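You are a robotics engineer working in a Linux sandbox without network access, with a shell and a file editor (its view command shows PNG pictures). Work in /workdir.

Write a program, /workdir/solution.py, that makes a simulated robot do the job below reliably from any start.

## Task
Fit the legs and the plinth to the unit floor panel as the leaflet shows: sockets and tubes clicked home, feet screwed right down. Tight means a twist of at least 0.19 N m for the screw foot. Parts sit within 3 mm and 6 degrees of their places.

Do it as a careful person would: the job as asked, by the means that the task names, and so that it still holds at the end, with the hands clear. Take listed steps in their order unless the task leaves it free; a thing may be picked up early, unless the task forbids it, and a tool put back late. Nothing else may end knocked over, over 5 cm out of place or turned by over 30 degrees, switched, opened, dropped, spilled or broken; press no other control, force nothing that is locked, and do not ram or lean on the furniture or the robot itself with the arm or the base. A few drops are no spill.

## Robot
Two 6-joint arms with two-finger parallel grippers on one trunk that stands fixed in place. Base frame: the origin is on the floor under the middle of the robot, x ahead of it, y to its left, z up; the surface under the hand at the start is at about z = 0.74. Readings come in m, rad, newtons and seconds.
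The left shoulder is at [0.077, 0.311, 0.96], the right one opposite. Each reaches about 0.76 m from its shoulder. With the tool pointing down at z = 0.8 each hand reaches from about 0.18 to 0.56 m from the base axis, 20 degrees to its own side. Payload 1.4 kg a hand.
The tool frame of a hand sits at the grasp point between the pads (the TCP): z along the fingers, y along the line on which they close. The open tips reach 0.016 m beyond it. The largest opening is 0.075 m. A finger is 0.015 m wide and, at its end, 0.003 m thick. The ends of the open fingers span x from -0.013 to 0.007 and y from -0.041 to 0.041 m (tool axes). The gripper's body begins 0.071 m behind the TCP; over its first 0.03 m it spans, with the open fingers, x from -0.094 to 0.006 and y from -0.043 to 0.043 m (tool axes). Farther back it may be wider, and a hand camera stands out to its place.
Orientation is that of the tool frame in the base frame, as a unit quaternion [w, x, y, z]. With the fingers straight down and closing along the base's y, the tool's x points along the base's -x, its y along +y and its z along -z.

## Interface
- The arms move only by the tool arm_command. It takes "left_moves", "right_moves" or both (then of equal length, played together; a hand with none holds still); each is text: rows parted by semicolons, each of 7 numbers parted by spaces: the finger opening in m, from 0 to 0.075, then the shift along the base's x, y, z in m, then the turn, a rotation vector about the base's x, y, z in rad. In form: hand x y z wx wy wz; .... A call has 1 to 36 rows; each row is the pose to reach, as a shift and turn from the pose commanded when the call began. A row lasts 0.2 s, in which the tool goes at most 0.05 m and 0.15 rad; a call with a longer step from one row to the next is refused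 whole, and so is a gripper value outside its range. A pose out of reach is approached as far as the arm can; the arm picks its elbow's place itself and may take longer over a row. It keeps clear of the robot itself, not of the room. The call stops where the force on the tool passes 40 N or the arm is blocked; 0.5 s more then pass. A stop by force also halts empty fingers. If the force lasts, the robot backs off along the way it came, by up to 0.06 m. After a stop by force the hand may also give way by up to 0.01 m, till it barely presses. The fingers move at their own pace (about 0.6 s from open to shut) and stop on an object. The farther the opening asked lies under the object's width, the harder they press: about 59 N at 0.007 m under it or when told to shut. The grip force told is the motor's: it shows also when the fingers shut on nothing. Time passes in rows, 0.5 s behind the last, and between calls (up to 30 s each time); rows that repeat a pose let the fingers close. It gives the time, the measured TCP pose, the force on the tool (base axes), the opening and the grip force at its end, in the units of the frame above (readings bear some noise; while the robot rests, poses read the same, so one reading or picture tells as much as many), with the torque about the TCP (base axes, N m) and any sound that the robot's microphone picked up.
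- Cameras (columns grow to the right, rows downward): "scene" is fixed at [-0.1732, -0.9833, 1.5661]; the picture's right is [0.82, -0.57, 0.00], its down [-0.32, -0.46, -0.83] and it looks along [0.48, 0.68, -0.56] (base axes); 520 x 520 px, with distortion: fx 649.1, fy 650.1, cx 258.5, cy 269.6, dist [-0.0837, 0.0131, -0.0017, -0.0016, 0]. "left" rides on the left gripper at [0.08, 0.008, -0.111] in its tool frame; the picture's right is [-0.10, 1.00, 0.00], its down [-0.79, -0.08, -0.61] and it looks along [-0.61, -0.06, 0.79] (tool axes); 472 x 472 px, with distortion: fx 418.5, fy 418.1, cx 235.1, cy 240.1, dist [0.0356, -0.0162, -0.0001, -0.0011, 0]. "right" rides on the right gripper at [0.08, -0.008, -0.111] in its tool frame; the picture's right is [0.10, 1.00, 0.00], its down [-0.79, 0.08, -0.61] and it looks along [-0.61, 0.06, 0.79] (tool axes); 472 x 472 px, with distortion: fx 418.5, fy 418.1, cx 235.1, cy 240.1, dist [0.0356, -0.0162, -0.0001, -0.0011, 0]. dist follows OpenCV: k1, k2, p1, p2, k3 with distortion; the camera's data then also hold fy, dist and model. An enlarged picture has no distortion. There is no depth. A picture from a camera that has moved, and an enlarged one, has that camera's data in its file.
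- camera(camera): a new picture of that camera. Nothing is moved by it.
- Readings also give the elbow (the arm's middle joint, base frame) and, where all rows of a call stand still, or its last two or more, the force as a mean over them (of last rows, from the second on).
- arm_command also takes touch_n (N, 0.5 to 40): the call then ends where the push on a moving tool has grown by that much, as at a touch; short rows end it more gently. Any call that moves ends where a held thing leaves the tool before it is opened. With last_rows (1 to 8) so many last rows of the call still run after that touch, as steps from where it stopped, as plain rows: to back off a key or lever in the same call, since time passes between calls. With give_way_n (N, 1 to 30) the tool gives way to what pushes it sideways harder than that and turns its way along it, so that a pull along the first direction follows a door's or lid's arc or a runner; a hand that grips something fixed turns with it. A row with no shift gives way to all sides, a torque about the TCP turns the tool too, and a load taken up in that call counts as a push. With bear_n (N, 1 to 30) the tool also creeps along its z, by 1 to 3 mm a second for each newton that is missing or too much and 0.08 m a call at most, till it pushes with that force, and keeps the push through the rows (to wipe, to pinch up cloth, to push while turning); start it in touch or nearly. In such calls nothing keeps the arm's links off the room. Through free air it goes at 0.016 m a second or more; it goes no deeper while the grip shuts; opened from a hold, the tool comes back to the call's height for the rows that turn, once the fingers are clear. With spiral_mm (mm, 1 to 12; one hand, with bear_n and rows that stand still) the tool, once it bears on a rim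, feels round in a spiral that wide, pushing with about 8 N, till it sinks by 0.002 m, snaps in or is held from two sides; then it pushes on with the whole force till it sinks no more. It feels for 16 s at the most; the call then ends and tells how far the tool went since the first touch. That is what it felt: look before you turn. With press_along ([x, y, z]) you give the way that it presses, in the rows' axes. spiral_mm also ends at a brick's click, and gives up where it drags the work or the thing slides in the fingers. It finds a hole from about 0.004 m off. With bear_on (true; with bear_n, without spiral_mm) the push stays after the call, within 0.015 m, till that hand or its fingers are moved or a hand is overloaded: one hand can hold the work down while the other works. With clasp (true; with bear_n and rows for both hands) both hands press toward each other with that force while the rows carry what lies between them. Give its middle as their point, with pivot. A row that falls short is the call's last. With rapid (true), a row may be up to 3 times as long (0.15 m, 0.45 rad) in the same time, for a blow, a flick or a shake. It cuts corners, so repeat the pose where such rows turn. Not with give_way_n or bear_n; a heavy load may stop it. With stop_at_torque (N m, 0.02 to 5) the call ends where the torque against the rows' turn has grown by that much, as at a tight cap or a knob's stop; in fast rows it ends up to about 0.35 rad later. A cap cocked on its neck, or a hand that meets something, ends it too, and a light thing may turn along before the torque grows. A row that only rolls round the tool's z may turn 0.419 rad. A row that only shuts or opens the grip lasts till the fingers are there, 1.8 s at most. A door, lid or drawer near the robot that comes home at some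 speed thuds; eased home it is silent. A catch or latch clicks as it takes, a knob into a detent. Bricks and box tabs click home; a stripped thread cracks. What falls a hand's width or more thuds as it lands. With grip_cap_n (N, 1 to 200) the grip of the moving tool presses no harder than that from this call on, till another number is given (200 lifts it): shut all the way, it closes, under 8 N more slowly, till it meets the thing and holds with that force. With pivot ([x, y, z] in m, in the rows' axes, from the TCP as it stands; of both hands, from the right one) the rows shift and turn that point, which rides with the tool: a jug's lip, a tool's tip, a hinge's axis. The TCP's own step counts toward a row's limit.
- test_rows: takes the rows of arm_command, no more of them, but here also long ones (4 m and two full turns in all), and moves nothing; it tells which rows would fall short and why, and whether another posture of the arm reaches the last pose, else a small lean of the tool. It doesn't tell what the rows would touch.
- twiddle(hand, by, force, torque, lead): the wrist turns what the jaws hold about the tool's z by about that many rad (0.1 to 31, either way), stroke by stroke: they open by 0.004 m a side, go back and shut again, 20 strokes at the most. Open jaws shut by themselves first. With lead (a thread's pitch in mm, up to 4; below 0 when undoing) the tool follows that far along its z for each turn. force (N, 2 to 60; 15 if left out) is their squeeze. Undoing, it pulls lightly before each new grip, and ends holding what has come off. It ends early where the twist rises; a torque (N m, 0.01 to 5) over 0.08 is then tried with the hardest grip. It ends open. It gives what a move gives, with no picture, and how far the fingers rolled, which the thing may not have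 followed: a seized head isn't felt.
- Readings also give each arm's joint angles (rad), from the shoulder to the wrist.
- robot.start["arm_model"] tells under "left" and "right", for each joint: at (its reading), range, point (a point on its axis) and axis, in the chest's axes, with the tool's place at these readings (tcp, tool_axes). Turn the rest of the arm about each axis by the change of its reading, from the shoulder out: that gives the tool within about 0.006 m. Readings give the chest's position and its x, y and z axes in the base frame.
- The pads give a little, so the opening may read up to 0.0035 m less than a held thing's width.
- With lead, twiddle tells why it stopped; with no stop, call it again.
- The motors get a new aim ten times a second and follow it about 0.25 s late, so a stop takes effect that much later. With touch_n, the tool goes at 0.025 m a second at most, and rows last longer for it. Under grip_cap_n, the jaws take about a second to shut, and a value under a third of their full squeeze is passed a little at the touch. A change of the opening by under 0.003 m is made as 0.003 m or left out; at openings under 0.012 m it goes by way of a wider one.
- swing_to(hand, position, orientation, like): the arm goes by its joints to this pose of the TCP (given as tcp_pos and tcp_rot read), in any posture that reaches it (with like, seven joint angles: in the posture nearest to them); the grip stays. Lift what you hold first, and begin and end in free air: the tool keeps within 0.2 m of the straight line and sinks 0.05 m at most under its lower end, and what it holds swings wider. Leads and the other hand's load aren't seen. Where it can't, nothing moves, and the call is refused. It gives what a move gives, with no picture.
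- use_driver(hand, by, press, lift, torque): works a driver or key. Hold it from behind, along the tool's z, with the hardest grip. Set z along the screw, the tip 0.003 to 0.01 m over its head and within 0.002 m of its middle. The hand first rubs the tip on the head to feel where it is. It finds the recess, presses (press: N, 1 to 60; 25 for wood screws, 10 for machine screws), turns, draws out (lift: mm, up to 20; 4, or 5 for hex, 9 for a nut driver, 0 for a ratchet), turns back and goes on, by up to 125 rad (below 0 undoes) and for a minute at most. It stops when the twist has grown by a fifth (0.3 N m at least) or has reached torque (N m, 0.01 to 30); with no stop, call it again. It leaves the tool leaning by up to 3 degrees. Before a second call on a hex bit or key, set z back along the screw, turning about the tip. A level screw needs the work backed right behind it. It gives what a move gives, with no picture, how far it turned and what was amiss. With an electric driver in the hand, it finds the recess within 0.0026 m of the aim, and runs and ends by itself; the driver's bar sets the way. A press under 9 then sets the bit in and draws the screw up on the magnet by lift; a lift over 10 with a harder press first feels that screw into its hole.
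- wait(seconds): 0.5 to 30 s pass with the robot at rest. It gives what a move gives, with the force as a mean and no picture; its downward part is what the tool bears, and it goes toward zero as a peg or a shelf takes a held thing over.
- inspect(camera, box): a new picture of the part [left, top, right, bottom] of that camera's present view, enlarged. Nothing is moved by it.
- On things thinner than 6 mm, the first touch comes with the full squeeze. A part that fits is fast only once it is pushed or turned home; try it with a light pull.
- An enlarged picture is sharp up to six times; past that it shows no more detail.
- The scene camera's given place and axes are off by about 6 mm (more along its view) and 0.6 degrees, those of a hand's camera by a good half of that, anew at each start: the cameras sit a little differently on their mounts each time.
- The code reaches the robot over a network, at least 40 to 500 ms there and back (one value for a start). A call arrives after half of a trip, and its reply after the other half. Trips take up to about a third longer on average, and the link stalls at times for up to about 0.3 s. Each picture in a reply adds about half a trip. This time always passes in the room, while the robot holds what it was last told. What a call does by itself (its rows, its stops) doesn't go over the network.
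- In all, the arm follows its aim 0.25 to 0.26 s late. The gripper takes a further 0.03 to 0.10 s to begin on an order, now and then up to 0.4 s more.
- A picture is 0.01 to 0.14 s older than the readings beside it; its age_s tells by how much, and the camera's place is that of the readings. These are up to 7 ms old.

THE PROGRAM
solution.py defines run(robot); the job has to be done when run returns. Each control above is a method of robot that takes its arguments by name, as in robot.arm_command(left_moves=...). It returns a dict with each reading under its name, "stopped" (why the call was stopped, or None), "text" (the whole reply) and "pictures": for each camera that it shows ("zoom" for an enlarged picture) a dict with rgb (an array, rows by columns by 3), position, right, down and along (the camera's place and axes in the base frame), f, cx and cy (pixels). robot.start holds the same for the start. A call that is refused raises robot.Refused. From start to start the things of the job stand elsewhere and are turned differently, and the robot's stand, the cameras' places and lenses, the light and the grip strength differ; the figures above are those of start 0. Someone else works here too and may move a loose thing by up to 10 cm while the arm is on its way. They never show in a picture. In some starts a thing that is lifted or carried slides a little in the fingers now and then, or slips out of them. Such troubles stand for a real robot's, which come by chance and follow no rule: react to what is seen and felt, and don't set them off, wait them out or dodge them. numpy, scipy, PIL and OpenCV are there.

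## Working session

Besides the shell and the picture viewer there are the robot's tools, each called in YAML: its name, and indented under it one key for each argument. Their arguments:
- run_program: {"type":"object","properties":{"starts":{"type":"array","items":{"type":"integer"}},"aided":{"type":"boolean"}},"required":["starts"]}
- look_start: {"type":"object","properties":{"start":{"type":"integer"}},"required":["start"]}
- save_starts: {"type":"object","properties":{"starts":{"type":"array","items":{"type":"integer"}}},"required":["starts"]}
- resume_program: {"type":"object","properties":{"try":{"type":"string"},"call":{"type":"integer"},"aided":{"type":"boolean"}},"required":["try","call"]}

Start 0 reads:
clock: 0.0
left_tcp_pos: [0.3301, 0.5147, 0.9567]
left_tcp_rot: [0.002, -0.009, 1.0, 0.008]
left_force: [-0.2, -0.8, 0.0]
left_ft_torque: [0.01, 0.04, 0.02]
left_gripper_width: 0.075
left_gripper_force: 0.1
left_joint angles: [-0.597, 0.414, 0.0, 1.415, 1.302, 1.583, -0.578]
left_elbow: [0.1641, 0.3709, 1.2021]
right_tcp_pos: [0.3441, -0.1904, 0.9563]
right_tcp_rot: [-0.003, -0.005, 1.0, 0.006]
right_force: [-0.4, -0.5, -0.3]
right_ft_torque: [0.0, -0.02, 0.0]
right_gripper_width: 0.075
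right_gripper_force: 0.1
right_joint angles: [0.318, 0.288, 0.0, 1.59, 1.265, 1.557, 0.307]
right_elbow: [0.15, -0.2701, 1.213]
chest position: [-0.0001, 0.0, 0.96]
chest axes: [[1.0, -0.0002, 0.0], [0.0002, 1.0, 0.0], [0.0, 0.0, 1.0]]
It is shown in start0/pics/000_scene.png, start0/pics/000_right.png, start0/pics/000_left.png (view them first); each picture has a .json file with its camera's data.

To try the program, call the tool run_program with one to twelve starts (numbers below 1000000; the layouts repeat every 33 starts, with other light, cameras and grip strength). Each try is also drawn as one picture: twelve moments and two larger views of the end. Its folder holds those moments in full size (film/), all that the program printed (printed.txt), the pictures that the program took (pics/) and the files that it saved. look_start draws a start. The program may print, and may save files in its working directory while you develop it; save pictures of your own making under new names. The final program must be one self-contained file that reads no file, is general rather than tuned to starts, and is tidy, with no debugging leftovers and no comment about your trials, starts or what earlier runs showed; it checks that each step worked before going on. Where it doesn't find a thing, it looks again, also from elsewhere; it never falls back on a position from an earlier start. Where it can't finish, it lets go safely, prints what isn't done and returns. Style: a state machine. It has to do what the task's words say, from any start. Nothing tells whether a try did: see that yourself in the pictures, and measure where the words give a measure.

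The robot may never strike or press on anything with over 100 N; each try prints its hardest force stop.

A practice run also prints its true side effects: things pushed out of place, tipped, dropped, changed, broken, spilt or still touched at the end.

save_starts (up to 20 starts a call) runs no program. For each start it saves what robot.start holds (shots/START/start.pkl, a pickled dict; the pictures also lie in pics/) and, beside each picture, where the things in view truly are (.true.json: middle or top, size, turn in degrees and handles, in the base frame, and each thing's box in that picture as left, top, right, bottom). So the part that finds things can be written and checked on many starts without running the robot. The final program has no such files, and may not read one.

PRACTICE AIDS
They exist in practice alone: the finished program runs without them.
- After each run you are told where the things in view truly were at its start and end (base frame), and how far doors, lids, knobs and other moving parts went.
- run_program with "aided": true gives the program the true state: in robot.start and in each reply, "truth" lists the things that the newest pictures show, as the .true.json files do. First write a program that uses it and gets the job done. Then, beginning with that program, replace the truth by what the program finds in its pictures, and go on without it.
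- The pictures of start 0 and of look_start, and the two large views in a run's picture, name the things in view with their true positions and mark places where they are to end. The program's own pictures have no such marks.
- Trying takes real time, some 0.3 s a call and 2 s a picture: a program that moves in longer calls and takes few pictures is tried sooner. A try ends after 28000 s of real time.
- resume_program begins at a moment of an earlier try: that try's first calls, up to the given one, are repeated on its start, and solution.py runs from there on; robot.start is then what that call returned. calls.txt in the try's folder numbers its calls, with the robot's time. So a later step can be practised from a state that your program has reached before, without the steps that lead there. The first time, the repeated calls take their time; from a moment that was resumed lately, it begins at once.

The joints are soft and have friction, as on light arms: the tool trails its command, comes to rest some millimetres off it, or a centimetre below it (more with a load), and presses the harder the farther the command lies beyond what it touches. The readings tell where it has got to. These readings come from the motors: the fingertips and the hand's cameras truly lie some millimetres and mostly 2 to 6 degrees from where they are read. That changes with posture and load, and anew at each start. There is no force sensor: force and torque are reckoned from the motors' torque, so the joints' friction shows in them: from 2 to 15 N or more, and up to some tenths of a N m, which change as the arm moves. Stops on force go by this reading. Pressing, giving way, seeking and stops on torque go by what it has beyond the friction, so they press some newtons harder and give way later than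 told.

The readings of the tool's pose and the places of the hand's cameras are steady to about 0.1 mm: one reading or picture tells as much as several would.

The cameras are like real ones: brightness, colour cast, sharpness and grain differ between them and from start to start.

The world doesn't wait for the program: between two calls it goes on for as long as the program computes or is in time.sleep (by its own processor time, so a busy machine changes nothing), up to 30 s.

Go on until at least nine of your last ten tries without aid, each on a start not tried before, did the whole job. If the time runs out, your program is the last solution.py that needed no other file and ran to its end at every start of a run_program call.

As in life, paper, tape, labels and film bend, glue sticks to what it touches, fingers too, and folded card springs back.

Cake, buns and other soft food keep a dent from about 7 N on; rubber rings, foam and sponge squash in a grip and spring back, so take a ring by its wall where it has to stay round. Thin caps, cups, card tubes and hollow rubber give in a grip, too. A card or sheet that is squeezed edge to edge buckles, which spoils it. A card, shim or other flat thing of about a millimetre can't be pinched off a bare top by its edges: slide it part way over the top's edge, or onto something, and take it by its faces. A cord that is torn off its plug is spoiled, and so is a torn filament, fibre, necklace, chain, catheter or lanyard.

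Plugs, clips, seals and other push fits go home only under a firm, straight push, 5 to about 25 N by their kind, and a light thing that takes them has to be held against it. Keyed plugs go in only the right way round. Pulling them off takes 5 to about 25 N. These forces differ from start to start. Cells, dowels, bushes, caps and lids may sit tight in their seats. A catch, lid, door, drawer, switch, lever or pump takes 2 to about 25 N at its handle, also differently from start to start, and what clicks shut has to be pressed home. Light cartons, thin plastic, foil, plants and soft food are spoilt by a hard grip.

```bash
cd /workdir; ls -laR . | head -50; cat start0/pics/*.json; nproc; free -g; python3 -V
```

```text
.:
total 16
drwxr-xr-x  4 agent agent 4096 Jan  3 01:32 .
drwxr-xr-x 22 root  root  4096 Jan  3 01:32 ..
drwxr-xr-x  2 agent agent 4096 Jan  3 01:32 pics
drwxr-xr-x  3 agent agent 4096 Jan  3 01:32 start0

./pics:
total 8
drwxr-xr-x 2 agent agent 4096 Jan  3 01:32 .
drwxr-xr-x 4 agent agent 4096 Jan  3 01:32 ..

./start0:
total 12
drwxr-xr-x 3 agent agent 4096 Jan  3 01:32 .
drwxr-xr-x 4 agent agent 4096 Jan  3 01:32 ..
drwxr-xr-x 2 agent agent 4096 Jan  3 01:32 pics

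./start0/pics:
total 1036
drwxr-xr-x 2 agent agent   4096 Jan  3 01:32 .
drwxr-xr-x 3 agent agent   4096 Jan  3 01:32 ..
-rw-r--r-- 1 agent agent    278 Jan  1  1970 000_left.json
-rw-r--r-- 1 agent agent 315871 Jan  1  1970 000_left.png
-rw-r--r-- 1 agent agent    275 Jan  1  1970 000_right.json
-rw-r--r-- 1 agent agent 319719 Jan  1  1970 000_right.png
-rw-r--r-- 1 agent agent    279 Jan  1  1970 000_scene.json
-rw-r--r-- 1 agent agent 395216 Jan  1  1970 000_scene.png
{"position": [0.2496, 0.5187, 1.0682], "right": [0.0791, 0.9968, 0.0166], "down": [0.7876, -0.0726, 0.612], "along": [0.6112, -0.0353, -0.7907], "f": 418.5, "cx": 235.1, "cy": 240.1, "fy": 418.1, "dist": [0.0356, -0.0162, -0.0001, -0.0011, 0], "model": "radial", "age_s": 0.045}{"position": [0.2654, -0.2, 1.0676], "right": [-0.1082, 0.994, 0.0137], "down": [0.7899, 0.0775, 0.6084], "along": [0.6037, 0.0767, -0.7935], "f": 418.5, "cx": 235.1, "cy": 240.1, "fy": 418.1, "dist": [0.0356, -0.0162, -0.0001, -0.0011, 0], "model": "radial", "age_s": 0.047}{"position": [-0.1732, -0.9833, 1.5661], "right": [0.8185, -0.5745, 0.0], "down": [-0.3222, -0.459, -0.8279], "along": [0.4757, 0.6777, -0.5608], "f": 649.1, "cx": 258.5, "cy": 269.6, "fy": 650.1, "dist": [-0.0837, 0.0131, -0.0017, -0.0016, 0], "model": "radial", "age_s": 0.031}2
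               total        used        free      shared  buff/cache   available
Mem:               3           0           3           0           0           3
Swap:              0           0           0
Python 3.13.15
```

View /workdir/start0/pics/000_scene.png

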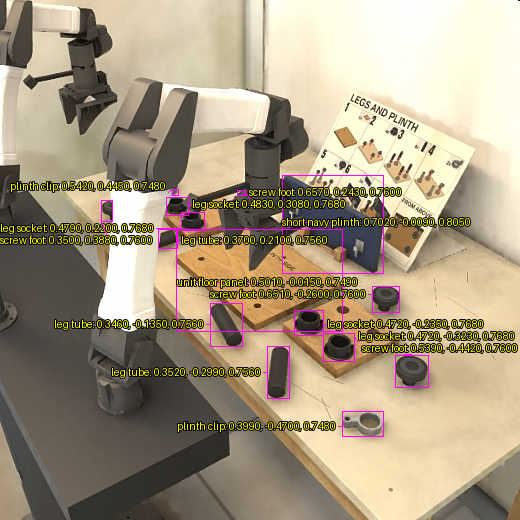

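View /workdir/start0/pics/000_right.png

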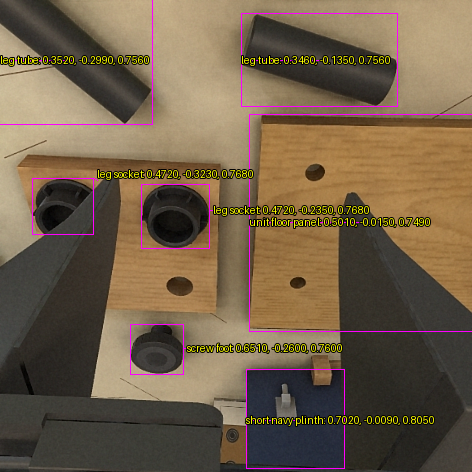

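View /workdir/start0/pics/000_left.png

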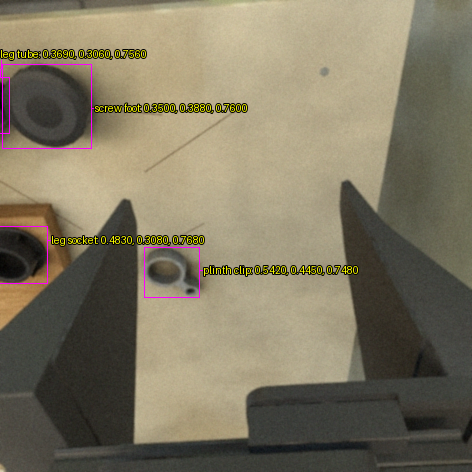

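save_starts:
  starts: [0,1,2,3,4,5,6,7,8,9,10,11,12,13,14,15,16,17,18,19]

```text
shots/0: start.pkl, pics/000_scene.true.json, pics/000_right.true.json, pics/000_left.true.json
shots/1: start.pkl, pics/000_scene.true.json, pics/000_right.true.json, pics/000_left.true.json
shots/2: start.pkl, pics/000_scene.true.json, pics/000_right.true.json, pics/000_left.true.json
shots/3: start.pkl, pics/000_scene.true.json, pics/000_right.true.json, pics/000_left.true.json
shots/4: start.pkl, pics/000_scene.true.json, pics/000_right.true.json, pics/000_left.true.json
shots/5: start.pkl, pics/000_scene.true.json, pics/000_right.true.json, pics/000_left.true.json
shots/6: start.pkl, pics/000_scene.true.json, pics/000_right.true.json, pics/000_left.true.json
shots/7: start.pkl, pics/000_scene.true.json, pics/000_right.true.json, pics/000_left.true.json
shots/8: start.pkl, pics/000_scene.true.json, pics/000_right.true.json, pics/000_left.true.json
shots/9: start.pkl, pics/000_scene.true.json, pics/000_right.true.json, pics/000_left.true.json
shots/10: start.pkl, pics/000_scene.true.json, pics/000_right.true.json, pics/000_left.true.json
shots/11: start.pkl, pics/000_scene.true.json, pics/000_right.true.json, pics/000_left.true.json
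shots/12: start.pkl, pics/000_scene.true.json, pics/000_right.true.json, pics/000_left.true.json
shots/13: start.pkl, pics/000_scene.true.json, pics/000_right.true.json, pics/000_left.true.json
shots/14: start.pkl, pics/000_scene.true.json, pics/000_right.true.json, pics/000_left.true.json
shots/15: start.pkl, pics/000_scene.true.json, pics/000_right.true.json, pics/000_left.true.json
shots/16: start.pkl, pics/000_scene.true.json, pics/000_right.true.json, pics/000_left.true.json
shots/17: start.pkl, pics/000_scene.true.json, pics/000_right.true.json, pics/000_left.true.json
shots/18: start.pkl, pics/000_scene.true.json, pics/000_right.true.json, pics/000_left.true.json
shots/19: start.pkl, pics/000_scene.true.json, pics/000_right.true.json, pics/000_left.true.json
```

look_start:
  start: 1

```text
clock: 0.0
left_tcp_pos: [0.2803, 0.4346, 0.9568]
left_tcp_rot: [-0.007, -0.007, 1.0, 0.002]
left_force: [0.4, 0.5, -0.2]
left_ft_torque: [0.02, -0.01, 0.01]
left_gripper_width: 0.075
left_gripper_force: 0.1
left_joint angles: [-0.468, 0.106, 0.0, 1.808, 1.237, 1.583, -0.454]
left_elbow: [0.103, 0.322, 1.2219]
right_tcp_pos: [0.3302, -0.2141, 0.956]
right_tcp_rot: [-0.002, -0.003, 1.0, 0.006]
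right_force: [0.3, -0.6, -0.4]
right_ft_torque: [0.0, -0.02, -0.02]
right_gripper_width: 0.075
right_gripper_force: 0.0
right_joint angles: [0.262, 0.209, 0.0, 1.691, 1.243, 1.557, 0.257]
right_elbow: [0.132, -0.2809, 1.2179]
chest position: [0.0001, -0.0001, 0.9601]
chest axes: [[1.0, -0.0002, 0.0], [0.0002, 1.0, 0.0], [0.0, 0.0, 1.0]]
pictures: runs/002_start1/pics/000_scene.png, runs/002_start1/pics/000_right.png, runs/002_start1/pics/000_left.png
```

```bash
cd /workdir; ls -R shots/0 runs; cat shots/0/pics/000_scene.true.json; echo; python3 -c "
import pickle
d=pickle.load(open('shots/0/start.pkl','rb'))
for k,v in d.items():
    if k=='pictures':
        for c,p in v.items(): print(c,{a:(b if a!='rgb' else b.shape) for a,b in p.items()})
    else: print(k,':',repr(v))
"; pip list 2>/dev/null
```

```text
runs:
002_start1

runs/002_start1:
pics

runs/002_start1/pics:
000_left.json
000_left.png
000_right.json
000_right.png
000_scene.json
000_scene.png

shots/0:
pics
start.pkl

shots/0/pics:
000_left.json
000_left.png
000_left.true.json
000_right.json
000_right.png
000_right.true.json
000_scene.json
000_scene.png
000_scene.true.json
{"time_s": 0.0, "things": [{"name": "unit floor panel", "centre": [0.501, -0.015, 0.749], "size": [0.3, 0.23, 0.018], "yaw": -88.0, "tilt": 0, "foot_top_z": [0.74, 0.758], "box": [176, 229, 342, 331]}, {"name": "plinth clip", "centre": [0.542, 0.445, 0.748], "size": [0.042, 0.065, 0.016], "yaw": -51.0, "tilt": 0, "foot_top_z": [0.74, 0.756], "box": [172, 189, 178, 195]}, {"name": "plinth clip", "centre": [0.399, -0.47, 0.748], "size": [0.042, 0.065, 0.016], "yaw": 49.0, "tilt": 0, "foot_top_z": [0.74, 0.756], "box": [342, 411, 383, 436]}, {"name": "short navy plinth", "centre": [0.702, -0.009, 0.805], "size": [0.3, 0.031, 0.12], "yaw": -85.0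, "tilt": 0, "foot_top_z": [0.745, 0.865], "box": [282, 175, 383, 273]}, {"name": "leg socket", "centre": [0.483, 0.308, 0.768], "size": [0.056, 0.056, 0.036], "yaw": -93.0, "tilt": 0, "foot_top_z": [0.75, 0.786], "box": [166, 197, 188, 215]}, {"name": "leg tube", "centre": [0.37, 0.21, 0.756], "size": [0.032, 0.032, 0.1], "yaw": 180.0, "tilt": 90, "foot_top_z": [0.74, 0.772], "box": [158, 229, 177, 248]}, {"name": "screw foot", "centre": [0.657, 0.243, 0.76], "size": [0.055, 0.055, 0.04], "yaw": 87.0, "tilt": 0, "foot_top_z": [0.74, 0.78], "box": [237, 190, 245, 195]}, {"name": "leg socket", "centre": [0.472, -0.235, 0.768], "size": [0.056, 0.056, 0.036], "yaw": -90.0, "tilt": 0, "foot_top_z": [0.75, 0.786], "box": [294, 310, 323, 335]}, {"name": "leg tube", "centre": [0.346, -0.135, 0.756], "size": [0.032, 0.032, 0.1], "yaw": -103.0, "tilt": 90, "foot_top_z": [0.74, 0.772], "box": [210, 303, 242, 346]}, {"name": "screw foot", "centre": [0.539, -0.442, 0.76], "size": [0.055, 0.055, 0.04], "yaw": -22.0, "tilt": 0, "foot_top_z": [0.74, 0.78], "box": [395, 355, 428, 387]}, {"name": "leg socket", "centre": [0.479, 0.22, 0.768], "size": [0.056, 0.056, 0.036], "yaw": -93.0, "tilt": 0, "foot_top_z": [0.75, 0.786], "box": [181, 212, 204, 230]}, {"name": "leg tube", "centre": [0.369, 0.306, 0.756], "size": [0.032, 0.032, 0.1], "yaw": -60.0, "tilt": 90, "foot_top_z": [0.74, 0.772]}, {"name": "screw foot", "centre": [0.35, 0.388, 0.76], "size": [0.055, 0.055, 0.04], "yaw": -84.0, "tilt": 0, "foot_top_z": [0.74, 0.78], "box": [101, 200, 112, 221]}, {"name": "leg socket", "centre": [0.472, -0.323, 0.768], "size": [0.056, 0.056, 0.036], "yaw": -90.0, "tilt": 0, "foot_top_z": [0.75, 0.786], "box": [323, 333, 354, 361]}, {"name": "leg tube", "centre": [0.352, -0.299, 0.756], "size": [0.032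, 0.032, 0.1], "yaw": -131.0, "tilt": 90, "foot_top_z": [0.74, 0.772], "box": [267, 346, 289, 398]}, {"name": "screw foot", "centre": [0.651, -0.26, 0.76], "size": [0.055, 0.055, 0.04], "yaw": -146.0, "tilt": 0, "foot_top_z": [0.74, 0.78], "box": [372, 286, 399, 312]}]}
stopped : None
text : 'clock: 0.0\nleft_tcp_pos: [0.3301, 0.5147, 0.9567]\nleft_tcp_rot: [0.002, -0.009, 1.0, 0.008]\nleft_force: [-0.2, -0.8, 0.0]\nleft_ft_torque: [0.01, 0.04, 0.02]\nleft_gripper_width: 0.075\nleft_gripper_force: 0.1\nleft_joint angles: [-0.597, 0.414, 0.0, 1.415, 1.302, 1.583, -0.578]\nleft_elbow: [0.1641, 0.3709, 1.2021]\nright_tcp_pos: [0.3441, -0.1904, 0.9563]\nright_tcp_rot: [-0.003, -0.005, 1.0, 0.006]\nright_force: [-0.4, -0.5, -0.3]\nright_ft_torque: [0.0, -0.02, 0.0]\nright_gripper_width: 0.075\nright_gripper_force: 0.1\nright_joint angles: [0.318, 0.288, 0.0, 1.59, 1.265, 1.557, 0.307]\nright_elbow: [0.15, -0.2701, 1.213]\nchest position: [-0.0001, 0.0, 0.96]\nchest axes: [[1.0, -0.0002, 0.0], [0.0002, 1.0, 0.0], [0.0, 0.0, 1.0]]'
clock : 0.0
left_tcp_pos : [0.3301, 0.5147, 0.9567]
left_tcp_rot : [0.002, -0.009, 1.0, 0.008]
left_force : [-0.2, -0.8, 0.0]
left_ft_torque : [0.01, 0.04, 0.02]
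left_gripper_width : 0.075
left_gripper_force : 0.1
left_joint angles : [-0.597, 0.414, 0.0, 1.415, 1.302, 1.583, -0.578]
left_elbow : [0.1641, 0.3709, 1.2021]
right_tcp_pos : [0.3441, -0.1904, 0.9563]
right_tcp_rot : [-0.003, -0.005, 1.0, 0.006]
right_force : [-0.4, -0.5, -0.3]
right_ft_torque : [0.0, -0.02, 0.0]
right_gripper_width : 0.075
right_gripper_force : 0.1
right_joint angles : [0.318, 0.288, 0.0, 1.59, 1.265, 1.557, 0.307]
right_elbow : [0.15, -0.2701, 1.213]
chest position : [-0.0001, 0.0, 0.96]
chest axes : [[1.0, -0.0002, 0.0], [0.0002, 1.0, 0.0], [0.0, 0.0, 1.0]]
scene {'position': array([-0.1732, -0.9833,  1.5661]), 'right': array([ 0.8185, -0.5745,  0.    ]), 'down': array([-0.3222, -0.459 , -0.8279]), 'along': array([ 0.4757,  0.6777, -0.5608]), 'f': 649.1, 'cx': 258.5, 'cy': 269.6, 'fy': 650.1, 'dist': array([-0.0837,  0.0131, -0.0017, -0.0016,  0.    ]), 'model': 'radial', 'age_s': 0.031, 'rgb': (520, 520, 3)}
right {'position': array([ 0.2654, -0.2   ,  1.0676]), 'right': array([-0.1082,  0.994 ,  0.0137]), 'down': array([0.7899, 0.0775, 0.6084]), 'along': array([ 0.6037,  0.0767, -0.7935]), 'f': 418.5, 'cx': 235.1, 'cy': 240.1, 'fy': 418.1, 'dist': array([ 0.0356, -0.0162, -0.0001, -0.0011,  0.    ]), 'model': 'radial', 'age_s': 0.047, 'rgb': (472, 472, 3)}
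left {'position': array([0.2496, 0.5187, 1.0682]), 'right': array([0.0791, 0.9968, 0.0166]), 'down': array([ 0.7876, -0.0726,  0.612 ]), 'along': array([ 0.6112, -0.0353, -0.7907]), 'f': 418.5, 'cx': 235.1, 'cy': 240.1, 'fy': 418.1, 'dist': array([ 0.0356, -0.0162, -0.0001, -0.0011,  0.    ]), 'model': 'radial', 'age_s': 0.045, 'rgb': (472, 472, 3)}
arm_model : {'left': {'at': [-0.5962, 0.41347, 0.0, 1.41599, 1.30132, 1.58232, -0.5784], 'range': [[-2.58309, 3.01942], [-1.53589, 2.05949], [0.0, 0.0], [0.03491, 3.05433], [-1.53589, 1.53589], [0.03491, 3.10669], [-2.05949, 2.05949]], 'point': [[0.06, 0.3, -0.0409], [0.0766, 0.3112, 0.0], [0.0766, 0.3112, 0.0], [0.1643, 0.3708, 0.2418], [0.373, 0.5124, 0.2371], [0.4063, 0.5351, 0.1635], [0.3737, 0.5134, 0.1278]], 'axis': [[0.0, 0.0, -1.0], [-0.5616, 0.8274, 0.0], [0.0, 0.0, 0.0], [-0.5616, 0.8274, 0.0], [-0.5616, 0.8274, 0.0], [0.8274, 0.5615, 0.0108], [-0.0025, -0.0156, 0.9999]], 'slides': [False, False, False, False, False, False, False], 'tcp': [0.3301, 0.5147, -0.0033], 'tool_axes': [[-0.9998, -0.0178, -0.0028], [-0.0179, 0.9997, 0.0155], [0.0025, 0.0156, -0.9999]]}, 'right': {'at': [0.31782, 0.28728, 0.0, 1.59052, 1.26484, 1.55771, 0.30753], 'range': [[-2.58309, 3.01942], [-1.53589, 2.05949], [0.0, 0.0], [0.03491, 3.05433], [-1.53589, 1.53589], [0.03491, 3.10669], [-2.05949, 2.05949]], 'point': [[0.06, -0.3, -0.0409], [0.079, -0.2937, 0.0], [0.079, -0.2937, 0.0], [0.15, -0.2704, 0.2532], [0.3891, -0.1917, 0.2364], [0.4266, -0.1794, 0.1623], [0.3889, -0.1913, 0.1271]], 'axis': [[0.0, 0.0, 1.0], [-0.3125, 0.9499, 0.0], [0.0, 0.0, 0.0], [-0.3125, 0.9499, 0.0], [-0.3125, 0.9499, 0.0], [-0.9499, -0.3125, 0.001], [-0.005, 0.0122, -0.9999]], 'slides': [False, False, False, False, False, False, False], 'tcp': [0.3442, -0.1902,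 -0.0037], 'tool_axes': [[-0.9999, -0.0102, 0.0049], [-0.0102, 0.9999, 0.0122], [-0.005, 0.0122, -0.9999]]}}
```

View /workdir/runs/002_start1/pics/000_scene.png

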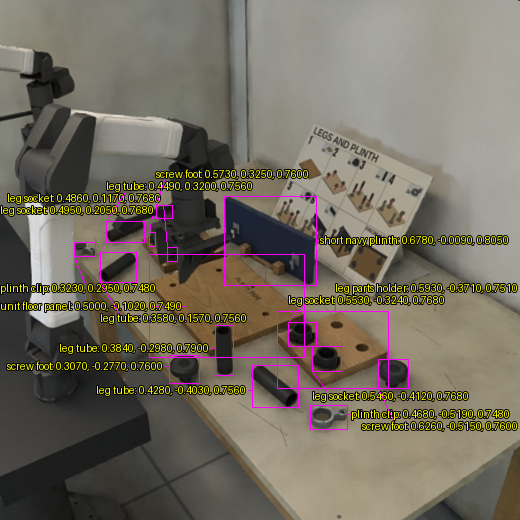

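```bash
cd /workdir; cat > solution.py <<'EOF'
import numpy as np
from PIL import Image
def run(robot):
    print(dir(robot))
    print(robot.start.keys())
    print(robot.start.get('truth'))
    r=robot.inspect(camera='scene',box=[310,85,480,280])
    print(r['text']); print({k:v for k,v in r['pictures']['zoom'].items() if k!='rgb'}, r['pictures']['zoom']['rgb'].shape)
    for b in ([325,85,415,175],[390,115,480,205],[305,135,395,225],[370,175,460,265]):
        r=robot.inspect(camera='scene',box=b)
    r=robot.camera(camera='scene')
    print(r['text'])
EOF
python3 - <<'EOF'
import json,glob
for s in range(20):
    seen={}
    for c in ('scene','left','right'):
        for t in json.load(open(f'shots/{s}/pics/000_{c}.true.json'))['things']:
            seen[(t['name'],tuple(t['centre']))]=t
    print('--- start',s)
    for k in sorted(seen):
        t=seen[k]; print('  ',t['name'],t['centre'],t['size'],t['yaw'],t['tilt'],{a:b for a,b in t.items() if a not in('name','centre','size','yaw','tilt','box','foot_top_z')} or '')
    if s>=5:break
EOF
```

```text
--- start 0
   leg socket [0.472, -0.323, 0.768] [0.056, 0.056, 0.036] -90.0 0 
   leg socket [0.472, -0.235, 0.768] [0.056, 0.056, 0.036] -90.0 0 
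   leg socket [0.479, 0.22, 0.768] [0.056, 0.056, 0.036] -93.0 0 
   leg socket [0.483, 0.308, 0.768] [0.056, 0.056, 0.036] -93.0 0 
   leg tube [0.346, -0.135, 0.756] [0.032, 0.032, 0.1] -103.0 90 
   leg tube [0.352, -0.299, 0.756] [0.032, 0.032, 0.1] -131.0 90 
   leg tube [0.369, 0.306, 0.756] [0.032, 0.032, 0.1] -60.0 90 
   leg tube [0.37, 0.21, 0.756] [0.032, 0.032, 0.1] 180.0 90 
   plinth clip [0.399, -0.47, 0.748] [0.042, 0.065, 0.016] 49.0 0 
   plinth clip [0.542, 0.445, 0.748] [0.042, 0.065, 0.016] -51.0 0 
   screw foot [0.35, 0.388, 0.76] [0.055, 0.055, 0.04] -84.0 0 
   screw foot [0.539, -0.442, 0.76] [0.055, 0.055, 0.04] -22.0 0 
   screw foot [0.651, -0.26, 0.76] [0.055, 0.055, 0.04] -146.0 0 
   screw foot [0.657, 0.243, 0.76] [0.055, 0.055, 0.04] 87.0 0 
   short navy plinth [0.702, -0.009, 0.805] [0.3, 0.031, 0.12] -85.0 0 
   unit floor panel [0.501, -0.015, 0.749] [0.3, 0.23, 0.018] -88.0 0 
--- start 1
   leg parts holder [0.593, -0.371, 0.751] [0.16, 0.16, 0.022] -94.0 0 
   leg socket [0.486, 0.117, 0.768] [0.056, 0.056, 0.036] -96.0 0 
   leg socket [0.495, 0.205, 0.768] [0.056, 0.056, 0.036] -96.0 0 
   leg socket [0.546, -0.412, 0.768] [0.056, 0.056, 0.036] -94.0 0 
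   leg socket [0.553, -0.324, 0.768] [0.056, 0.056, 0.036] -94.0 0 
   leg tube [0.358, 0.157, 0.756] [0.032, 0.032, 0.1] 26.0 90 
   leg tube [0.384, -0.298, 0.79] [0.032, 0.032, 0.1] -116.0 0 
   leg tube [0.428, -0.403, 0.756] [0.032, 0.032, 0.1] 95.0 90 
   leg tube [0.449, 0.32, 0.756] [0.032, 0.032, 0.1] -166.0 90 
   plinth clip [0.323, 0.295, 0.748] [0.042, 0.065, 0.016] -148.0 0 
   plinth clip [0.468, -0.519, 0.748] [0.042, 0.065, 0.016] -114.0 0 
   screw foot [0.307, -0.277, 0.76] [0.055, 0.055, 0.04] -160.0 0 
   screw foot [0.573, 0.325, 0.76] [0.055, 0.055, 0.04] -117.0 0 
   screw foot [0.626, -0.515, 0.76] [0.055, 0.055, 0.04] -125.0 0 
   short navy plinth [0.678, -0.009, 0.805] [0.3, 0.031, 0.12] -81.0 0 
   unit floor panel [0.5, -0.102, 0.749] [0.3, 0.23, 0.018] -92.0 0 
--- start 2
   leg socket [0.475, 0.351, 0.768] [0.056, 0.056, 0.036] -87.0 0 
   leg socket [0.48, 0.263, 0.768] [0.056, 0.056, 0.036] -87.0 0 
   leg socket [0.481, -0.259, 0.768] [0.056, 0.056, 0.036] -90.0 0 
   leg socket [0.481, -0.171, 0.768] [0.056, 0.056, 0.036] -90.0 0 
   leg tube [0.357, 0.264, 0.756] [0.032, 0.032, 0.1] 76.0 90 
   leg tube [0.379, -0.176, 0.756] [0.032, 0.032, 0.1] 178.0 90 
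   leg tube [0.386, -0.257, 0.756] [0.032, 0.032, 0.1] -17.0 90 
   leg tube [0.386, 0.366, 0.79] [0.032, 0.032, 0.1] -65.0 0 
   plinth clip [0.351, 0.493, 0.748] [0.042, 0.065, 0.016] -27.0 0 
   plinth clip [0.492, -0.366, 0.748] [0.042, 0.065, 0.016] -157.0 0 
   screw foot [0.306, 0.072, 0.76] [0.055, 0.055, 0.04] -133.0 0 
   screw foot [0.46, 0.47, 0.76] [0.055, 0.055, 0.04] -161.0 0 
   screw foot [0.654, -0.192, 0.76] [0.055, 0.055, 0.04] -68.0 0 
   screw foot [0.708, 0.34, 0.76] [0.055, 0.055, 0.04] 44.0 0 
   short navy plinth [0.692, 0.115, 0.805] [0.3, 0.031, 0.12] -89.0 0 
   unit floor panel [0.495, 0.05, 0.749] [0.3, 0.23, 0.018] -90.0 0 
--- start 3
   leg parts holder [0.475, 0.165, 0.751] [0.16, 0.16, 0.022] -90.0 0 
   leg socket [0.431, -0.321, 0.768] [0.056, 0.056, 0.036] -90.0 0 
   leg socket [0.431, 0.121, 0.768] [0.056, 0.056, 0.036] -90.0 0 
   leg socket [0.431, 0.209, 0.768] [0.056, 0.056, 0.036] -90.0 0 
   leg tube [0.308, -0.317, 0.756] [0.032, 0.032, 0.1] 141.0 90 
   leg tube [0.318, 0.227, 0.756] [0.032, 0.032, 0.1] 140.0 90 
   leg tube [0.319, 0.116, 0.756] [0.032, 0.032, 0.1] 125.0 90 
   leg tube [0.324, -0.371, 0.756] [0.032, 0.032, 0.1] 147.0 90 
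   plinth clip [0.325, 0.371, 0.748] [0.042, 0.065, 0.016] -79.0 0 
   plinth clip [0.357, -0.484, 0.748] [0.042, 0.065, 0.016] 1.0 0 
   screw foot [0.413, 0.325, 0.76] [0.055, 0.055, 0.04] 82.0 0 
   screw foot [0.55, 0.286, 0.76] [0.055, 0.055, 0.04] -179.0 0 
   screw foot [0.615, -0.498, 0.76] [0.055, 0.055, 0.04] 36.0 0 
   screw foot [0.673, -0.356, 0.76] [0.055, 0.055, 0.04] -62.0 0 
   short navy plinth [0.652, -0.041, 0.805] [0.3, 0.031, 0.12] -69.0 0 
   unit floor panel [0.424, -0.099, 0.749] [0.3, 0.23, 0.018] -93.0 0 
--- start 4
   leg socket [0.481, -0.259, 0.768] [0.056, 0.056, 0.036] -90.0 0 
   leg socket [0.481, -0.171, 0.768] [0.056, 0.056, 0.036] -90.0 0 
   leg socket [0.484, 0.263, 0.768] [0.056, 0.056, 0.036] -87.0 0 
   leg socket [0.65, 0.392, 0.758] [0.056, 0.056, 0.036] -177.0 0 
   leg tube [0.344, -0.317, 0.756] [0.032, 0.032, 0.1] -142.0 90 
   leg tube [0.353, 0.339, 0.79] [0.032, 0.032, 0.1] -94.0 0 
   leg tube [0.398, 0.244, 0.79] [0.032, 0.032, 0.1] -79.0 0 
   leg tube [0.402, -0.206, 0.756] [0.032, 0.032, 0.1] 102.0 90 
   plinth clip [0.34, 0.175, 0.748] [0.042, 0.065, 0.016] 177.0 0 
   plinth clip [0.388, -0.404, 0.748] [0.042, 0.065, 0.016] -138.0 0 
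   screw foot [0.414, 0.454, 0.76] [0.055, 0.055, 0.04] -121.0 0 
   screw foot [0.502, -0.359, 0.76] [0.055, 0.055, 0.04] 116.0 0 
   screw foot [0.688, -0.198, 0.76] [0.055, 0.055, 0.04] -15.0 0 
   screw foot [0.779, 0.306, 0.76] [0.055, 0.055, 0.04] 58.0 0 
   short navy plinth [0.664, 0.025, 0.805] [0.3, 0.031, 0.12] -90.0 0 
   unit floor panel [0.505, 0.037, 0.749] [0.3, 0.23, 0.018] -90.0 0 
--- start 5
   leg socket [0.373, -0.453, 0.768] [0.056, 0.056, 0.036] -90.0 0 
   leg socket [0.374, -0.365, 0.768] [0.056, 0.056, 0.036] -90.0 0 
   leg socket [0.384, 0.06, 0.768] [0.056, 0.056, 0.036] -90.0 0 
   leg socket [0.411, 0.224, 0.758] [0.056, 0.056, 0.036] -121.0 0 
   leg tube [0.241, -0.264, 0.756] [0.032, 0.032, 0.1] -98.0 90 
   leg tube [0.252, -0.425, 0.79] [0.032, 0.032, 0.1] -104.0 0 
   leg tube [0.27, 0.068, 0.756] [0.032, 0.032, 0.1] -68.0 90 
   leg tube [0.311, 0.137, 0.756] [0.032, 0.032, 0.1] -86.0 90 
   plinth clip [0.248, 0.172, 0.748] [0.042, 0.065, 0.016] -165.0 0 
   plinth clip [0.343, -0.542, 0.748] [0.042, 0.065, 0.016] 44.0 0 
   screw foot [0.472, 0.061, 0.766] [0.055, 0.055, 0.04] -90.0 0 
   screw foot [0.57, -0.506, 0.76] [0.055, 0.055, 0.04] -25.0 0 
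   screw foot [0.581, 0.04, 0.76] [0.055, 0.055, 0.04] -72.0 0 
   screw foot [0.583, -0.401, 0.76] [0.055, 0.055, 0.04] -103.0 0 
   short navy plinth [0.584, -0.165, 0.805] [0.3, 0.031, 0.12] -86.0 0 
   unit floor panel [0.403, -0.154, 0.749] [0.3, 0.23, 0.018] -90.0 0 
```

run_program:
  starts: [0]
  aided: true

```text
start 0: the program ran to its end; ended at 2 s after 6 calls; force stops 0; side effects: none; picture: runs/003_start0/film.png
truly, at the start (base frame, m): unit floor panel middle [0.501, -0.015, 0.749], turned -88.0 degrees; plinth clip middle [0.542, 0.445, 0.748], turned -51.0 degrees; plinth clip middle [0.399, -0.47, 0.748], turned 49.0 degrees; short navy plinth middle [0.702, -0.009, 0.805], turned -85.0 degrees; leg socket middle [0.483, 0.308, 0.768], turned -93.0 degrees; leg tube middle [0.37, 0.21, 0.756], turned 180.0 degrees; screw foot middle [0.657, 0.243, 0.76], turned 87.0 degrees; leg socket middle [0.472, -0.235, 0.768], turned -90.0 degrees; leg tube middle [0.346, -0.135, 0.756], turned -103.0 degrees; screw foot middle [0.539, -0.442, 0.76], turned -22.0 degrees; leg socket middle [0.479, 0.22, 0.768], turned -93.0 degrees; leg tube middle [0.369, 0.306, 0.756], turned -60.0 degrees; screw foot middle [0.35, 0.388, 0.76], turned -84.0 degrees; leg socket middle [0.472, -0.323, 0.768], turned -90.0 degrees; leg tube middle [0.352, -0.299, 0.756], turned -131.0 degrees; screw foot middle [0.651, -0.26, 0.76], turned -146.0 degrees
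truly, at the end (base frame, m): unit floor panel middle [0.501, -0.015, 0.749], turned -88.0 degrees; plinth clip middle [0.542, 0.445, 0.748], turned -51.0 degrees; plinth clip middle [0.399, -0.47, 0.748], turned 49.0 degrees; short navy plinth middle [0.702, -0.009, 0.805], turned -85.0 degrees; leg socket middle [0.483, 0.308, 0.768], turned -93.0 degrees; leg tube middle [0.37, 0.21, 0.756], turned 180.0 degrees; screw foot middle [0.657, 0.243, 0.76], turned 87.0 degrees; leg socket middle [0.472, -0.235, 0.768], turned -90.0 degrees; leg tube middle [0.346, -0.135, 0.756], turned -103.0 degrees; screw foot middle [0.539, -0.442, 0.76], turned -22.0 degrees; leg socket middle [0.479, 0.22, 0.768], turned -93.0 degrees; leg tube middle [0.369, 0.306, 0.756], turned -60.0 degrees; screw foot middle [0.35, 0.388, 0.76], turned -84.0 degrees; leg socket middle [0.472, -0.323, 0.768], turned -90.0 degrees; leg tube middle [0.352, -0.299, 0.756], turned -131.0 degrees; screw foot middle [0.651, -0.26, 0.76], turned -146.0 degrees
e': [0.3, 0.23, 0.018], 'yaw': -88.0, 'tilt': 0, 'foot_top_z': [0.74, 0.758]}, {'name': 'plinth clip', 'centre': [0.542, 0.445, 0.748], 'size': [0.042, 0.065, 0.016], 'yaw': -51.0, 'tilt': 0, 'foot_top_z': [0.74, 0.756]}, {'name': 'plinth clip', 'centre': [0.399, -0.47, 0.748], 'size': [0.042, 0.065, 0.016], 'yaw': 49.0, 'tilt': 0, 'foot_top_z': [0.74, 0.756]}, {'name': 'short navy plinth', 'centre': [0.702, -0.009, 0.805], 'size': [0.3, 0.031, 0.12], 'yaw': -85.0, 'tilt': 0, 'foot_top_z': [0.745, 0.865]}, {'name': 'leg socket', 'centre': [0.483, 0.308, 0.768], 'size': [0.056, 0.056, 0.036], 'yaw': -93.0, 'tilt': 0, 'foot_top_z': [0.75, 0.786]}, {'name': 'leg tube', 'centre': [0.37, 0.21, 0.756], 'size': [0.032, 0.032, 0.1], 'yaw': 180.0, 'tilt':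 90, 'foot_top_z': [0.74, 0.772]}, {'name': 'screw foot', 'centre': [0.657, 0.243, 0.76], 'size': [0.055, 0.055, 0.04], 'yaw': 87.0, 'tilt': 0, 'foot_top_z': [0.74, 0.78]}, {'name': 'leg socket', 'centre': [0.472, -0.235, 0.768], 'size': [0.056, 0.056, 0.036], 'yaw': -90.0, 'tilt': 0, 'foot_top_z': [0.75, 0.786]}, {'name': 'leg tube', 'centre': [0.346, -0.135, 0.756], 'size': [0.032, 0.032, 0.1], 'yaw': -103.0, 'tilt': 90, 'foot_top_z': [0.74, 0.772]}, {'name': 'screw foot', 'centre': [0.539, -0.442, 0.76], 'size': [0.055, 0.055, 0.04], 'yaw': -22.0, 'tilt': 0, 'foot_top_z': [0.74, 0.78]}, {'name': 'leg socket', 'centre': [0.479, 0.22, 0.768], 'size': [0.056, 0.056, 0.036], 'yaw': -93.0, 'tilt': 0, 'foot_top_z': [0.75, 0.786]}, {'name': 'leg tube', 'centre': [0.369, 0.306, 0.756], 'size': [0.032, 0.032, 0.1], 'yaw': -60.0, 'tilt': 90, 'foot_top_z': [0.74, 0.772]}, {'name': 'screw foot', 'centre': [0.35, 0.388, 0.76], 'size': [0.055, 0.055, 0.04], 'yaw': -84.0, 'tilt': 0, 'foot_top_z': [0.74, 0.78]}, {'name': 'leg socket', 'centre': [0.472, -0.323, 0.768], 'size': [0.056, 0.056, 0.036], 'yaw': -90.0, 'tilt': 0, 'foot_top_z': [0.75, 0.786]}, {'name': 'leg tube', 'centre': [0.352, -0.299, 0.756], 'size': [0.032, 0.032, 0.1], 'yaw': -131.0, 'tilt': 90, 'foot_top_z': [0.74, 0.772]}, {'name': 'screw foot', 'centre': [0.651, -0.26, 0.76], 'size': [0.055, 0.055, 0.04], 'yaw': -146.0, 'tilt': 0, 'foot_top_z': [0.74, 0.78]}]
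2.63 times; it has an f, cx and cy of its own
{'position': array([-0.1732, -0.9833,  1.5661]), 'right': array([ 0.8185, -0.5745,  0.    ]), 'down': array([-0.3222, -0.459 , -0.8279]), 'along': array([ 0.4757,  0.6777, -0.5608]), 'f': 1706.0, 'cx': -104.2, 'cy': 491.9, 'age_s': 0.037} (520, 520, 3)
taken
```

```bash
cd /workdir; ls -R runs/003_start0; cat runs/003_start0/calls.txt; head -c 1500 runs/003_start0/printed.txt
```

```text
runs/003_start0:
calls.txt
film
film.png
pics
printed.txt
solution.py

runs/003_start0/film:
00_0s.png
01_0s.png
02_0s.png
03_2s.png
04_2s.png
05_2s.png
06_2s.png
07_2s.png
08_2s.png
09_2s.png
10_2s.png
11_2s.png

runs/003_start0/pics:
000_left.json
000_left.png
000_right.json
000_right.png
000_scene.json
000_scene.png
001_zoom.json
001_zoom.png
002_zoom.json
002_zoom.png
003_zoom.json
003_zoom.png
004_zoom.json
004_zoom.png
005_zoom.json
005_zoom.png
006_scene.json
006_scene.png
1 0.1 s inspect
2 0.5 s inspect
3 0.8 s inspect
4 1.2 s inspect
5 1.5 s inspect
6 1.8 s camera
['Refused', '__class__', '__copy__', '__deepcopy__', '__delattr__', '__dict__', '__dir__', '__doc__', '__eq__', '__firstlineno__', '__format__', '__ge__', '__getattr__', '__getattribute__', '__getstate__', '__gt__', '__hash__', '__init__', '__init_subclass__', '__le__', '__lt__', '__module__', '__ne__', '__new__', '__reduce__', '__reduce_ex__', '__repr__', '__setattr__', '__sizeof__', '__static_attributes__', '__str__', '__subclasshook__', '__weakref__', '_answer', '_n', 'start']
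dict_keys(['stopped', 'text', 'clock', 'left_tcp_pos', 'left_tcp_rot', 'left_force', 'left_ft_torque', 'left_gripper_width', 'left_gripper_force', 'left_joint angles', 'left_elbow', 'right_tcp_pos', 'right_tcp_rot', 'right_force', 'right_ft_torque', 'right_gripper_width', 'right_gripper_force', 'right_joint angles', 'right_elbow', 'chest position', 'chest axes', 'truth', 'pictures', 'arm_model'])
[{'name': 'unit floor panel', 'centre': [0.501, -0.015, 0.749], 'size': [0.3, 0.23, 0.018], 'yaw': -88.0, 'tilt': 0, 'foot_top_z': [0.74, 0.758]}, {'name': 'plinth clip', 'centre': [0.542, 0.445, 0.748], 'size': [0.042, 0.065, 0.016], 'yaw': -51.0, 'tilt': 0, 'foot_top_z': [0.74, 0.756]}, {'name': 'plinth clip', 'centre': [0.399, -0.47, 0.748], 'size': [0.042, 0.065, 0.016], 'yaw': 49.0, 'tilt': 0, 'foot_top_z': [0.74, 0.756]}, {'name': 'short navy plinth', 'centre': [0.702, -0.009, 0.805], 'size': [0.3, 0.031, 0.12], 'yaw': -85.0, 'tilt': 0, 'foot_top_z': [0.745, 0.865]}, {'name': 'leg socket', 'centre': [0
```

View /workdir/runs/003_start0/pics/001_zoom.png

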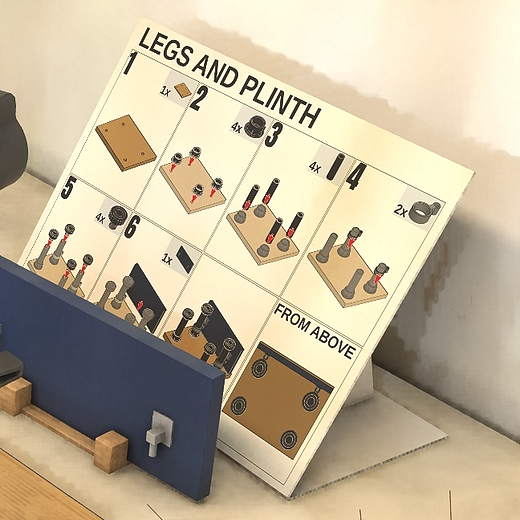

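View /workdir/runs/003_start0/film.png

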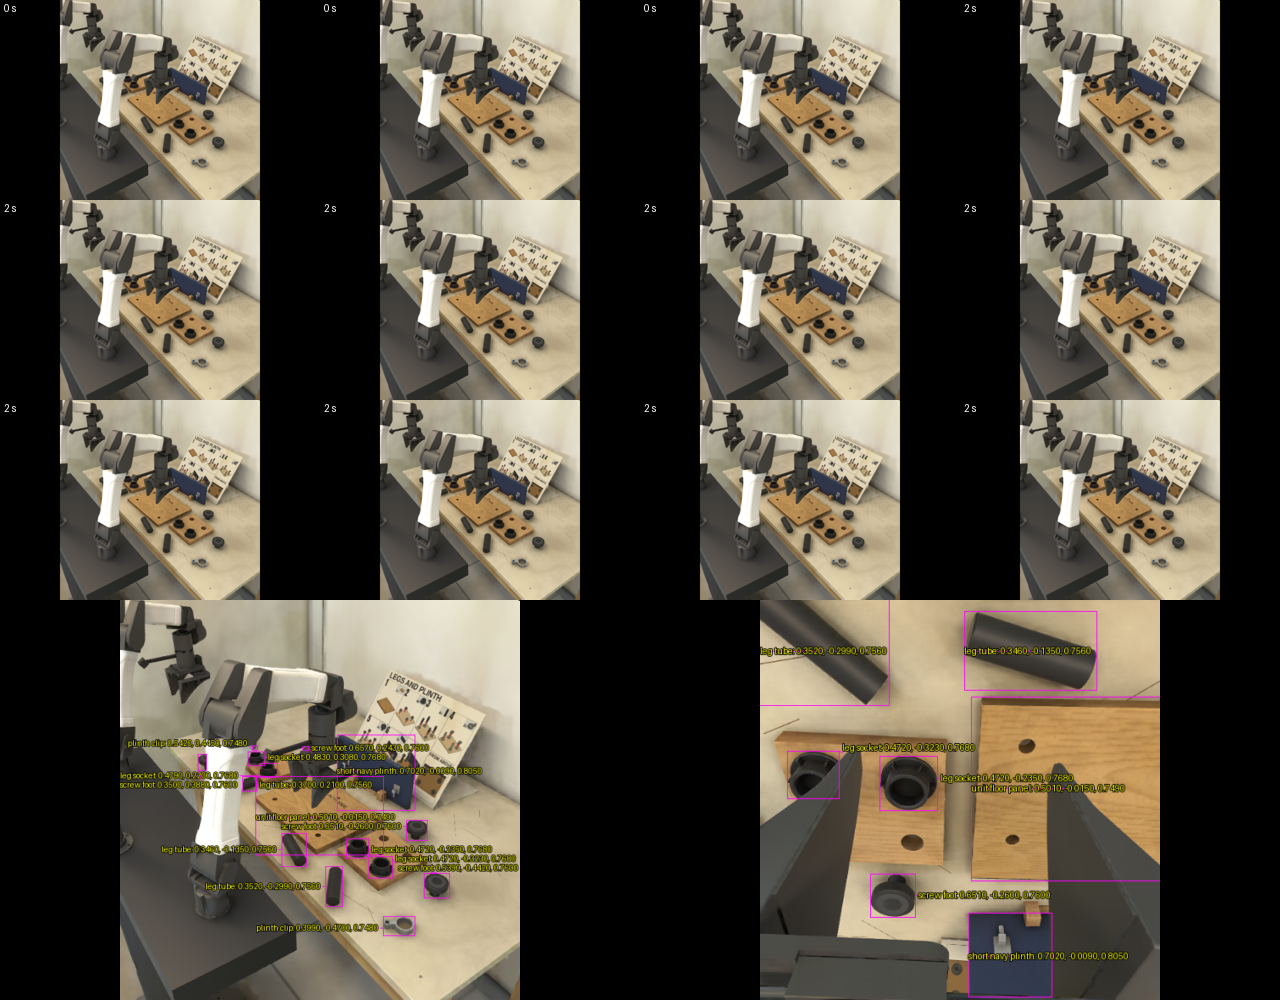

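```bash
cd /workdir; python3 -c "
from PIL import Image
im=Image.new('RGB',(1040,1040))
for i in range(4): im.paste(Image.open(f'runs/003_start0/pics/00{i+2}_zoom.png'),((i%2)*520,(i//2)*520))
im.save('/tmp/a.png')"
```

```text
(no output)
```

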